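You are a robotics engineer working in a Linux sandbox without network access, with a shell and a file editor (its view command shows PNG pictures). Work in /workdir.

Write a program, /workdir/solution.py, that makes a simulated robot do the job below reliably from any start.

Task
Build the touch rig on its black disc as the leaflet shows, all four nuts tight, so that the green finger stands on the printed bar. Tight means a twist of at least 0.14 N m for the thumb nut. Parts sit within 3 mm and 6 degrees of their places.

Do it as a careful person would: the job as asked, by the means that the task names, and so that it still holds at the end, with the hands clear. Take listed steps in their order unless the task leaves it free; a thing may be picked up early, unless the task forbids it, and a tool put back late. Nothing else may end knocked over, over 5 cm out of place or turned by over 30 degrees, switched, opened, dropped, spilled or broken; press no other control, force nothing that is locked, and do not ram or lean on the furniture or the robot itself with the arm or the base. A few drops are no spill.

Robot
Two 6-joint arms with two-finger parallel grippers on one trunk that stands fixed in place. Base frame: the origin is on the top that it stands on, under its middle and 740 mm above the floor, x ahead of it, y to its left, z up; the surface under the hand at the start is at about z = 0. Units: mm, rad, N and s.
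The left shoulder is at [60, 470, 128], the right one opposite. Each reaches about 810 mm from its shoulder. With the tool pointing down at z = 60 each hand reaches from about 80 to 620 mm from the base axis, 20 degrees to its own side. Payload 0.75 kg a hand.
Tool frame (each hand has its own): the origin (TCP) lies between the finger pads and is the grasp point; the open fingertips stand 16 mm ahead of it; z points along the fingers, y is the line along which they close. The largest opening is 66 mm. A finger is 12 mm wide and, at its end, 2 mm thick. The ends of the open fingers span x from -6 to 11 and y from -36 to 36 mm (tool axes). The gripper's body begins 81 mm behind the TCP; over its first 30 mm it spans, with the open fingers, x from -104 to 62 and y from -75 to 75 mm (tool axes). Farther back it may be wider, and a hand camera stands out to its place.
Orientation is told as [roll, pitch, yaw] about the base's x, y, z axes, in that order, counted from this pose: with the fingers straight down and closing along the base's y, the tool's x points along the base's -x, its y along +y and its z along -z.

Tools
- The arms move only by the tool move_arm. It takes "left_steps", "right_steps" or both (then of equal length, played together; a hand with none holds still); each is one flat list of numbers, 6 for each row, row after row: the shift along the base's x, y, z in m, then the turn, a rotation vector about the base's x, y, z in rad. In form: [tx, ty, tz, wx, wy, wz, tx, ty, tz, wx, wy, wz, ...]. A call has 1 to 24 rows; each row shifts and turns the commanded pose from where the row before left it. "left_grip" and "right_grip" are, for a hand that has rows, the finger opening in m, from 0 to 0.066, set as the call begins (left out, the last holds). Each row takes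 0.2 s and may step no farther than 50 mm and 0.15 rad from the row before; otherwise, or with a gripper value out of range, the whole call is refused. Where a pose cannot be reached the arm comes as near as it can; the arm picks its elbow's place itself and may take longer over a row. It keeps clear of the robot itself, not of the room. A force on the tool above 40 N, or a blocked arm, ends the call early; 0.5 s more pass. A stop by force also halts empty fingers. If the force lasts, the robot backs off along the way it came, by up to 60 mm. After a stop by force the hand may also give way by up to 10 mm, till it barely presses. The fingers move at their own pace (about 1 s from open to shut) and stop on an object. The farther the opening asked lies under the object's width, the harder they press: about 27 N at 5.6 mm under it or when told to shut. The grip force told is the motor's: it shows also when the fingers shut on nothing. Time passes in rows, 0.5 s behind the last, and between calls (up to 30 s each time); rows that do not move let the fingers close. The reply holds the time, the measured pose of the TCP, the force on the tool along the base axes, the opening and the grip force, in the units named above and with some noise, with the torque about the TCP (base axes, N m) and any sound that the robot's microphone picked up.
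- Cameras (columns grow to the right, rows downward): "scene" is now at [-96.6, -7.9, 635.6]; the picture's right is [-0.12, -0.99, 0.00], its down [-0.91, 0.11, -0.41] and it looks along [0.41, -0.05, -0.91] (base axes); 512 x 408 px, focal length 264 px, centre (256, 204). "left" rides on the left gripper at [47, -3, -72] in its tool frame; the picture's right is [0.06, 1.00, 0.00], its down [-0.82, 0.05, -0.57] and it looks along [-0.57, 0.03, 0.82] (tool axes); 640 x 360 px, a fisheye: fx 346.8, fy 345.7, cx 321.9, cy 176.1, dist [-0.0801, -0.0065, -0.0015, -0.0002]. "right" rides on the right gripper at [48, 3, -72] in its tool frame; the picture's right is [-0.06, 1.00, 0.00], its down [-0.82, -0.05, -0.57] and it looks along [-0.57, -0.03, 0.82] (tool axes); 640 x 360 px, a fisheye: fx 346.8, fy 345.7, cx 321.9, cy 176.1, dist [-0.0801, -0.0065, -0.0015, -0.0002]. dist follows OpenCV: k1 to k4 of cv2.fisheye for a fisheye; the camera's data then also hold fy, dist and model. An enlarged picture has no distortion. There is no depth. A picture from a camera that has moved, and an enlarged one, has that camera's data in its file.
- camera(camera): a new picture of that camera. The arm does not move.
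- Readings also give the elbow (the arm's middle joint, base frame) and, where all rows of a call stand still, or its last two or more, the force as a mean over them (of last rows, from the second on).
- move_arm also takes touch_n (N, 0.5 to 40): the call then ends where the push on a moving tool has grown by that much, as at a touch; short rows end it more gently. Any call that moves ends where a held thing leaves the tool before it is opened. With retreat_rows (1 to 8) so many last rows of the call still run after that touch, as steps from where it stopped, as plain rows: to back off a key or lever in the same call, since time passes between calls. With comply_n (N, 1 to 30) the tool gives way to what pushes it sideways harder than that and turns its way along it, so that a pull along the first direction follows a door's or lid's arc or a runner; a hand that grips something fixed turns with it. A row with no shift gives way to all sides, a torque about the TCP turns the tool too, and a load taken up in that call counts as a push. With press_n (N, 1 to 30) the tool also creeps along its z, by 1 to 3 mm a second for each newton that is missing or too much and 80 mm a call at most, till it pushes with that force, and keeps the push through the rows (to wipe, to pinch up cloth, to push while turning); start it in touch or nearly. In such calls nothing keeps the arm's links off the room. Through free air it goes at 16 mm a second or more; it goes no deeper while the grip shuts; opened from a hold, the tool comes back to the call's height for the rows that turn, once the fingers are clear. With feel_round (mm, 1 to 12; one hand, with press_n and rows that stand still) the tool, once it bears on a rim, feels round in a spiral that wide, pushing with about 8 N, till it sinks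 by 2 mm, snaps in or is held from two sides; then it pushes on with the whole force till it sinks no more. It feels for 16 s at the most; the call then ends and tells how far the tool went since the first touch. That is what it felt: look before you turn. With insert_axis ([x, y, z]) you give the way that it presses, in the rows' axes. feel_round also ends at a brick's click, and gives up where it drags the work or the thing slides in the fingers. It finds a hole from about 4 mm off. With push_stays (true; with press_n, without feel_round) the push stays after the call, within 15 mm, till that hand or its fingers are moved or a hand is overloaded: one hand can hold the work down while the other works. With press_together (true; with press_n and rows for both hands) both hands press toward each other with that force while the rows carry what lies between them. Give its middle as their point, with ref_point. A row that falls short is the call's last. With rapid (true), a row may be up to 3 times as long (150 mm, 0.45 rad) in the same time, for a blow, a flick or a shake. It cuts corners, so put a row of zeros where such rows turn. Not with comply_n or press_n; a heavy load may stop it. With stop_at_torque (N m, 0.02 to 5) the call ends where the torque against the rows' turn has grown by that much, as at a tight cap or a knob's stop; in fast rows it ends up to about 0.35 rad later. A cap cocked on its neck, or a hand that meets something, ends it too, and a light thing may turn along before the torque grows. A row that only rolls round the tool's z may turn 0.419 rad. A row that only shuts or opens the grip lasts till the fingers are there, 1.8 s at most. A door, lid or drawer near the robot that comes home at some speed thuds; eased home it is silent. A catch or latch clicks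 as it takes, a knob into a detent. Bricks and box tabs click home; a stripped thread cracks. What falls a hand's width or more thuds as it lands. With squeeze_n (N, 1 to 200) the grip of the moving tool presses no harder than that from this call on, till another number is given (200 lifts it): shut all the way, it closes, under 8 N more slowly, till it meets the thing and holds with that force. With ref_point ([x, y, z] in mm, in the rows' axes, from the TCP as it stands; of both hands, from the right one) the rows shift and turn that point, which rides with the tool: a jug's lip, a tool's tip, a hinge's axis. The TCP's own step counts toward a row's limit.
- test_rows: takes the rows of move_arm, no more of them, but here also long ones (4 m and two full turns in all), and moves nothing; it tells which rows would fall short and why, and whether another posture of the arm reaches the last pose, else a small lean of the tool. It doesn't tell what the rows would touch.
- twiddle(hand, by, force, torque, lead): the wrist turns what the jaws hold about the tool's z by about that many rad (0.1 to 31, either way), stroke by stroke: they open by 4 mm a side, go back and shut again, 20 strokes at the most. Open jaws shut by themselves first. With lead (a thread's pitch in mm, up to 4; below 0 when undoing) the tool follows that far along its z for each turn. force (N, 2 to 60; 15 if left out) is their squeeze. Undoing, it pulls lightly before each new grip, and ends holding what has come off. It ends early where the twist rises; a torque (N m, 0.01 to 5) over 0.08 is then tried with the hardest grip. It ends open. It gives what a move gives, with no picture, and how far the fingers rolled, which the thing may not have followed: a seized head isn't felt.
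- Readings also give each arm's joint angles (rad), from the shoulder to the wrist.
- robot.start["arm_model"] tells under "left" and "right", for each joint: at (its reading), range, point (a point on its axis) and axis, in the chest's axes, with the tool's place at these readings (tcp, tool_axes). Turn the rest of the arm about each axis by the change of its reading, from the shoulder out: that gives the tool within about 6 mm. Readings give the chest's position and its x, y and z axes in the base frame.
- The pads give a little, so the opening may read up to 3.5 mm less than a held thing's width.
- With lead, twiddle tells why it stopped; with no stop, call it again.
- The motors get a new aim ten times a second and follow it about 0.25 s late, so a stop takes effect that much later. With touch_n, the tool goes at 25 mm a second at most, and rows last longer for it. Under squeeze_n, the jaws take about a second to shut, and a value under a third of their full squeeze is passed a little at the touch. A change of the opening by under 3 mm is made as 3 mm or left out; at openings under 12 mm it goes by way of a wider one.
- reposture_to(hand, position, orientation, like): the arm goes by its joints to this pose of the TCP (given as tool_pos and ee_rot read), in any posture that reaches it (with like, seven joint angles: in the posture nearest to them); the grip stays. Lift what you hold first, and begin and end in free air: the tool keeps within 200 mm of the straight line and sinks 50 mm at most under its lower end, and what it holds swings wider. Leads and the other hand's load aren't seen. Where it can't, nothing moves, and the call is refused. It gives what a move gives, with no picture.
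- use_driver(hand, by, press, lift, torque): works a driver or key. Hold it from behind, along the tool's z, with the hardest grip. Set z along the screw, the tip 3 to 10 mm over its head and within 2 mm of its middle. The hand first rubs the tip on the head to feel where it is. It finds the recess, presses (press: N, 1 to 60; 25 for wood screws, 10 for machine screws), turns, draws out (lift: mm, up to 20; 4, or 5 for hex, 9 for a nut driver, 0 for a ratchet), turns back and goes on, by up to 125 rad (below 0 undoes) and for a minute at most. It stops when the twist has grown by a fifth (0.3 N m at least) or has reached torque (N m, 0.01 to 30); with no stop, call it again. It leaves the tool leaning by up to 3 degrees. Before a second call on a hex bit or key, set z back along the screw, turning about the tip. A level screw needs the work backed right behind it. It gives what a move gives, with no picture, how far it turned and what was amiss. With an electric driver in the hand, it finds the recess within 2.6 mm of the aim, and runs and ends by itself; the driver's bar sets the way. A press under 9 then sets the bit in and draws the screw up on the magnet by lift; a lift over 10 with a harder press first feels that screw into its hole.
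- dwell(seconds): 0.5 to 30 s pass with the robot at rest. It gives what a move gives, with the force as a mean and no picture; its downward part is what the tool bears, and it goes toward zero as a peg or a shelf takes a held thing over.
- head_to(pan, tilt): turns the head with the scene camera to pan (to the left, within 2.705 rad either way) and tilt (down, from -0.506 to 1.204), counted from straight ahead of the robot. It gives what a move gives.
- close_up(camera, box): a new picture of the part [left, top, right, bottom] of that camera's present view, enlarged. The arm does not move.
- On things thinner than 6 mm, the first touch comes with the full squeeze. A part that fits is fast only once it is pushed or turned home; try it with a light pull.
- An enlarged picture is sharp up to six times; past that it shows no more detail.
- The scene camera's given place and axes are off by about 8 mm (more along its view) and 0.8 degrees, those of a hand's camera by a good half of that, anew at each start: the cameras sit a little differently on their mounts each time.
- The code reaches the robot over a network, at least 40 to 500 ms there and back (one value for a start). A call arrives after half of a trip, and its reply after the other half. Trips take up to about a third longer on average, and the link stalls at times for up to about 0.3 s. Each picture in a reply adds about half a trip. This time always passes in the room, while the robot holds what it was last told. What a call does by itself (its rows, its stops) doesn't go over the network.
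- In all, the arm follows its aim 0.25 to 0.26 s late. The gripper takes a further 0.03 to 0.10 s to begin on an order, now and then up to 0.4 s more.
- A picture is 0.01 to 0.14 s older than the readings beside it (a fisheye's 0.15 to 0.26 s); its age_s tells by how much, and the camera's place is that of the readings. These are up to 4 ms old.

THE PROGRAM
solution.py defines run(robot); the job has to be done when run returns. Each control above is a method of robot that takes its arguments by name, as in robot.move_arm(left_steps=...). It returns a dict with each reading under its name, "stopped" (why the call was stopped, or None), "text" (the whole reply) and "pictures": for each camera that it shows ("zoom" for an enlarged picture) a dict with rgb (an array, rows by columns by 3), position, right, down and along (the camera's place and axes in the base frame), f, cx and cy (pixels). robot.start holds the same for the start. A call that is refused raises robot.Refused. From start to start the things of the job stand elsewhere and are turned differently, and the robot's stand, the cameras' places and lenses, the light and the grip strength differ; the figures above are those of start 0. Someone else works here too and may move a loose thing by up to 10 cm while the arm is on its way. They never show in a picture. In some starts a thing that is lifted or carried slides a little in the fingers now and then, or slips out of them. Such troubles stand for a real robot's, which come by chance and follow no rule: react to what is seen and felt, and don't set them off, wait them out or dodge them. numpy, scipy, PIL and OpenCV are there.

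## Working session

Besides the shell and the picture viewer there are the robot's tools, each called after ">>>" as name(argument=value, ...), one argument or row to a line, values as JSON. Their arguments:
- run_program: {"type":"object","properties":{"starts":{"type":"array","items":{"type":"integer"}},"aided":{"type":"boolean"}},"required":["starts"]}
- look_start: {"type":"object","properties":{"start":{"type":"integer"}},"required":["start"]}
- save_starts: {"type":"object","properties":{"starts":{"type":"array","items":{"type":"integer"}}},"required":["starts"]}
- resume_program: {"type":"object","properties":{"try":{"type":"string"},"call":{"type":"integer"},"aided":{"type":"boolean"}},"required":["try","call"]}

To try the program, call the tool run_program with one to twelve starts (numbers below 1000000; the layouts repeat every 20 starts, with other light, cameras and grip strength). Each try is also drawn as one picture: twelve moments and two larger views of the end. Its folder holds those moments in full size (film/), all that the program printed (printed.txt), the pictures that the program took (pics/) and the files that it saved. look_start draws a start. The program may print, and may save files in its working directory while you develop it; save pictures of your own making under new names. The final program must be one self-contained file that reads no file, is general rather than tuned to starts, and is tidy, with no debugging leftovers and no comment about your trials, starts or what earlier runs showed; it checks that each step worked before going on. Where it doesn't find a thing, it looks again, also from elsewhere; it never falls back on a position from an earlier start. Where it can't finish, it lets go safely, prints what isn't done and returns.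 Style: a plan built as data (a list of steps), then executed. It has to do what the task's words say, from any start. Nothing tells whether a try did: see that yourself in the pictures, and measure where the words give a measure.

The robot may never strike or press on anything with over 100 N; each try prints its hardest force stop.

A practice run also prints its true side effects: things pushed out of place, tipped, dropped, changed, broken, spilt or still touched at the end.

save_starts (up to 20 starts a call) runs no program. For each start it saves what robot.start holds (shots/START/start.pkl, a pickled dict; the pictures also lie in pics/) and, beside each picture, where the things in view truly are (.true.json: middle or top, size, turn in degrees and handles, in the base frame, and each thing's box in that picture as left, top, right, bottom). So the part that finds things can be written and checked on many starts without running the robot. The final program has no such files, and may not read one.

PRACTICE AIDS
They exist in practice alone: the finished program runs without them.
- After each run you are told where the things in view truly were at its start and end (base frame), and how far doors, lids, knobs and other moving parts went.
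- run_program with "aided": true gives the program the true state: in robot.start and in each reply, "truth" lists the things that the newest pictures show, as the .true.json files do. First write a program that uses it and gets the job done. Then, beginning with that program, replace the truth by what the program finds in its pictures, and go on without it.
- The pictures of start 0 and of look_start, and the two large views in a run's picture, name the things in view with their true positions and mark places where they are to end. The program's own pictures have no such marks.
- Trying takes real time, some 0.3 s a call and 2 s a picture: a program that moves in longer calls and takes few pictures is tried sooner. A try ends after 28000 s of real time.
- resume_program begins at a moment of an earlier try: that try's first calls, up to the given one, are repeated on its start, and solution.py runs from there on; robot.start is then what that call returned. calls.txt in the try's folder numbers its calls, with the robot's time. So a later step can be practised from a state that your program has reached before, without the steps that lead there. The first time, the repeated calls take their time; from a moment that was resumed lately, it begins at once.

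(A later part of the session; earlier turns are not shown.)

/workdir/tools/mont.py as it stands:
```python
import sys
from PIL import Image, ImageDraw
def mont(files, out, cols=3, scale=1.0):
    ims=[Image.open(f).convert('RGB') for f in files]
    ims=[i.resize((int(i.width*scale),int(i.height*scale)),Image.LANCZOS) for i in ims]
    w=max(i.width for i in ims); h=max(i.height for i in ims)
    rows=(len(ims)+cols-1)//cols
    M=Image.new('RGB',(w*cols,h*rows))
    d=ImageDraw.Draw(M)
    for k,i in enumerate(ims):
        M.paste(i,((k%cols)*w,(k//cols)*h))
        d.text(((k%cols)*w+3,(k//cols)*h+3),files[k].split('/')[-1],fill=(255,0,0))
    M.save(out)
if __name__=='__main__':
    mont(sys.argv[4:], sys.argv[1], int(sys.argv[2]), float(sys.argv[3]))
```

```bash
cd /workdir && sed -n '/^import pickle/,$p' runs/009_start0/solution.py; sed -n '/^import pickle/,$p' runs/011_start0/solution.py; python3 tools/mont.py /tmp/m.png 3 0.7 runs/008_start0/pics/{017,025,033,042,058,068}_zoom.png; python3 tools/mont.py /tmp/m2.png 3 0.8 runs/003_start0/pics/{004,005,006,007,008,009}_zoom.png
```

```text
import pickle
LOG=[]
def run(robot):
    H=('left','right'); st={'r':robot.start}
    K={h:Kin(robot.start,h) for h in H}
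    rng=np.random.default_rng(int(robot.start['left_tool_pos'][1]*10))
    play={h:np.zeros(6) for h in H}
    def step(G,tag,D,n=1,hold=0):
        k={}; Q={}
        for h in H:
            q=fuse(K[h],st['r'],h); g=K[h].ik(DOWN,G[h],q); d=g-q
            new=play[h]+(np.sign(d)*D-play[h])*np.clip(np.abs(d)/0.003,0,1)
            R0,p0,_=K[h].fk(q+play[h]); R1,p1,_=K[h].fk(g+new)
            k[h+'_steps']=list(np.r_[(p1-p0)/1000,lg(R1@R0.T)]/n)*n+[0]*6*hold; Q[h]=(q,g,new,play[h])
        r=st['r']=robot.move_arm(**k)
        for h in H:
            q1=fuse(K[h],r,h); q,g,new,old=Q[h]
            play[h]=np.where(np.abs(q1-q)>0.004,np.sign(q1-q)*D,np.clip(g+new-q1,-D,D))
            LOG.append((h,tag,q,g,new-old,q1,K[h].fk(q1)[1]-G[h],r[h+'_force'],r['time_s']))
    for rep in range(9):
        mode=rep%3
        D=np.array([[0]*6,[1,8,4,2,2,1],[1,8,4,2,2,1]][mode])*1e-3; n=[1,1,3][mode]
        G={'left':np.array([200,60,60.])+rng.uniform(-25,25,3),'right':np.array([200,-200,100.])+rng.uniform(-25,25,3)}
        def up(z): return {h:G[h]+[0,0,z] for h in H}
        step(up(70),(mode,'go'),D,10 if rep==0 else 4)
        step(up(22),(mode,'a0'),D,3); step(up(12),(mode,'a1'),D,n); step(up(6),(mode,'a2'),D,n)
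        for h in H: G[h]=G[h]+np.r_[rng.uniform(-2,2,2),0]
        for i,z in enumerate((4,2,2,2,2,0,-2,-7)): step(up(z),(mode,'b%d'%i),D,n)
    pickle.dump(LOG,open('log.pkl','wb'))
import pickle
LOG=[]
def run(robot):
    H=('left','right'); st={'r':robot.start}
    K={h:Kin(robot.start,h) for h in H}
    rng=np.random.default_rng(int(robot.start['left_tool_pos'][1]*10))
    def step(G,tag,n=1,hop=None,rot=True,lateral=True):
        k={}; Q={}
        for h in H:
            q=fuse(K[h],st['r'],h); g=K[h].ik(DOWN,G[h],q)
            R0,p0,_=K[h].fk(q); d=np.r_[(G[h]-p0)/1000,lg(DOWN@R0.T)*rot]
            if not lateral: d[:2]=0
            if hop is None: rows=np.tile(d/n,(n,1))
            else:
                rows=np.zeros((len(hop),6)); rows[0]=d; rows[:,2]+=np.array(hop)/1000
            k[h+'_steps']=list(rows.ravel()); Q[h]=(q,g)
        r=st['r']=robot.move_arm(**k)
        for h in H:
            q1=fuse(K[h],r,h); q,g=Q[h]
            LOG.append((h,tag,q,g,0*q,q1,K[h].fk(q1)[1]-G[h],r[h+'_force'],r['time_s']))
    for rep in range(9):
        mode=rep%3
        hop=[[10,0,-10],[10,0,-4,-3,-2,-1],[20,0,-8,-6,-3,-3]][mode]
        G={'left':np.array([200,60,110.])+rng.uniform(-25,25,3),'right':np.array([200,-180,130.])+rng.uniform(-25,25,3)}
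        def up(z): return {h:G[h]+[0,0,z] for h in H}
        step(up(60),(mode,'go'),10 if rep==0 else 4)
        step(up(15),(mode,'a0'),3); step(up(4),(mode,'a1'),2)
        for h in H: G[h]=G[h]+np.r_[rng.uniform(-2,2,2),0]
        for i in range(5): step(up(2),(mode,'b%d'%i),hop=hop,rot=False)
        step(up(-1),(mode,'c0'),1,rot=False,lateral=False); step(up(-5),(mode,'c1'),1,rot=False,lateral=False)
    pickle.dump(LOG,open('log.pkl','wb'))
```

View /tmp/m.png

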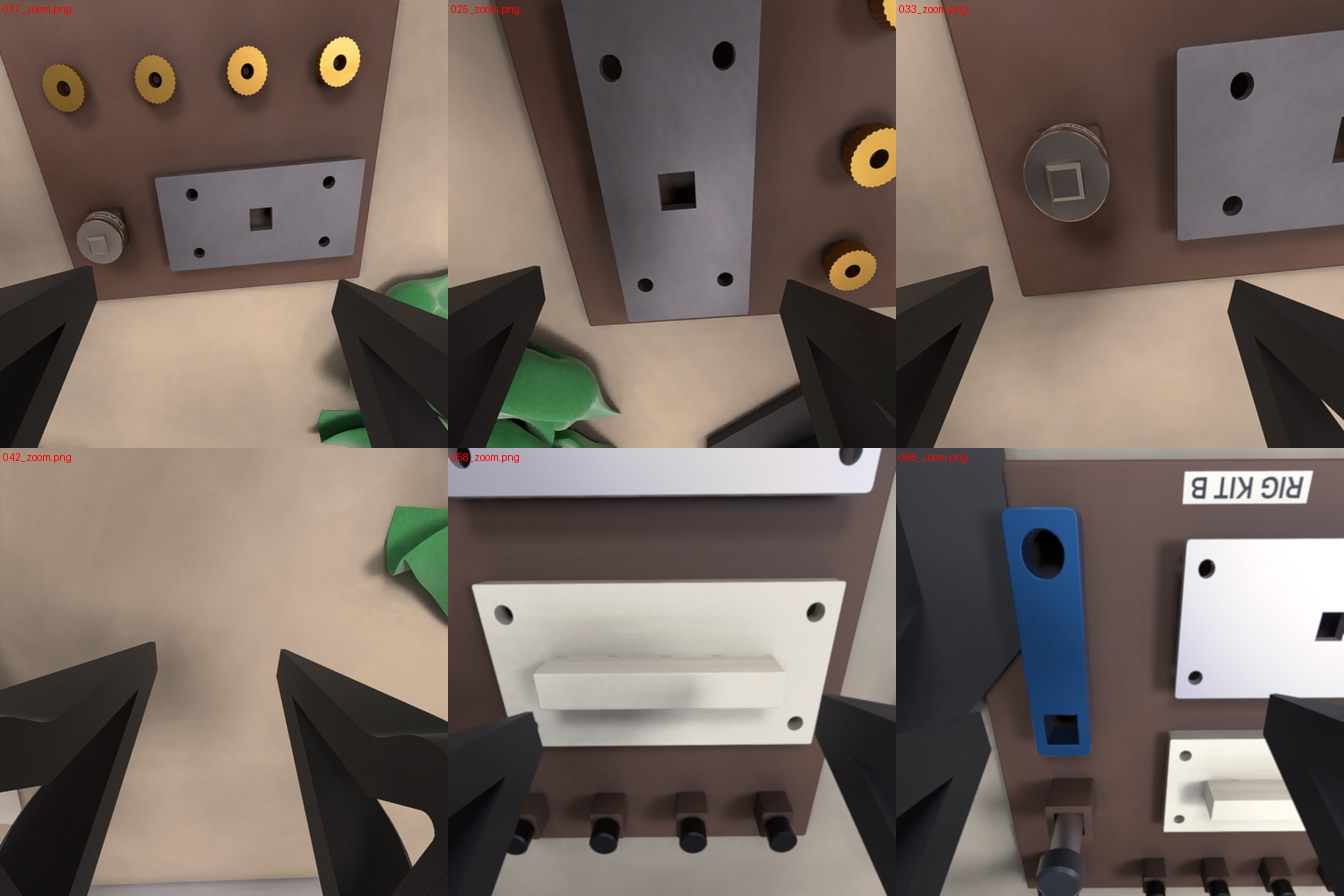

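View /tmp/m2.png

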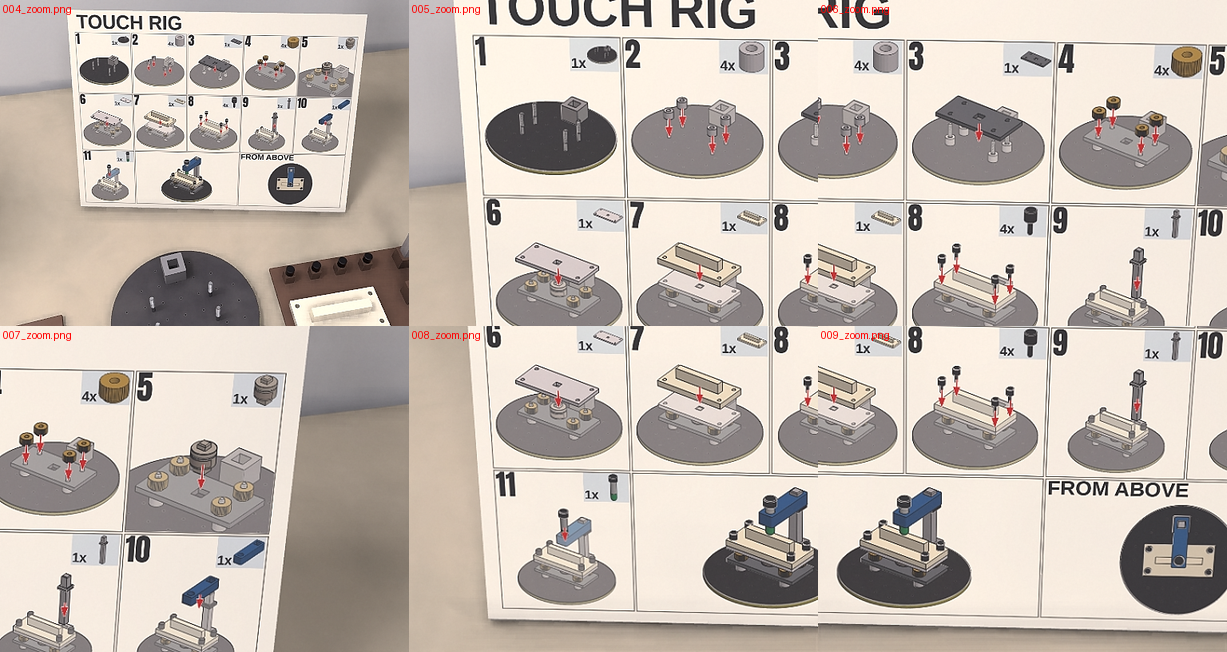

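```bash
cd /workdir && ls runs/008_start0/film; python3 -c "
from PIL import Image
import glob
for f in sorted(glob.glob('runs/008_start0/film/*'))[:20]: print(f,Image.open(f).size)
"; python3 tools/mont.py /tmp/m2.png 3 0.8 runs/003_start0/pics/{010,011,012,013,015,016,017,019,020}_zoom.png
```

```text
00_0s.png
01_12s.png
02_17s.png
03_28s.png
04_39s.png
05_47s.png
06_59s.png
07_65s.png
08_76s.png
09_86s.png
10_94s.png
11_100s.png
runs/008_start0/film/00_0s.png (640, 400)
runs/008_start0/film/01_12s.png (640, 400)
runs/008_start0/film/02_17s.png (640, 400)
runs/008_start0/film/03_28s.png (640, 400)
runs/008_start0/film/04_39s.png (640, 400)
runs/008_start0/film/05_47s.png (640, 400)
runs/008_start0/film/06_59s.png (640, 400)
runs/008_start0/film/07_65s.png (640, 400)
runs/008_start0/film/08_76s.png (640, 400)
runs/008_start0/film/09_86s.png (640, 400)
runs/008_start0/film/10_94s.png (640, 400)
runs/008_start0/film/11_100s.png (640, 400)
```

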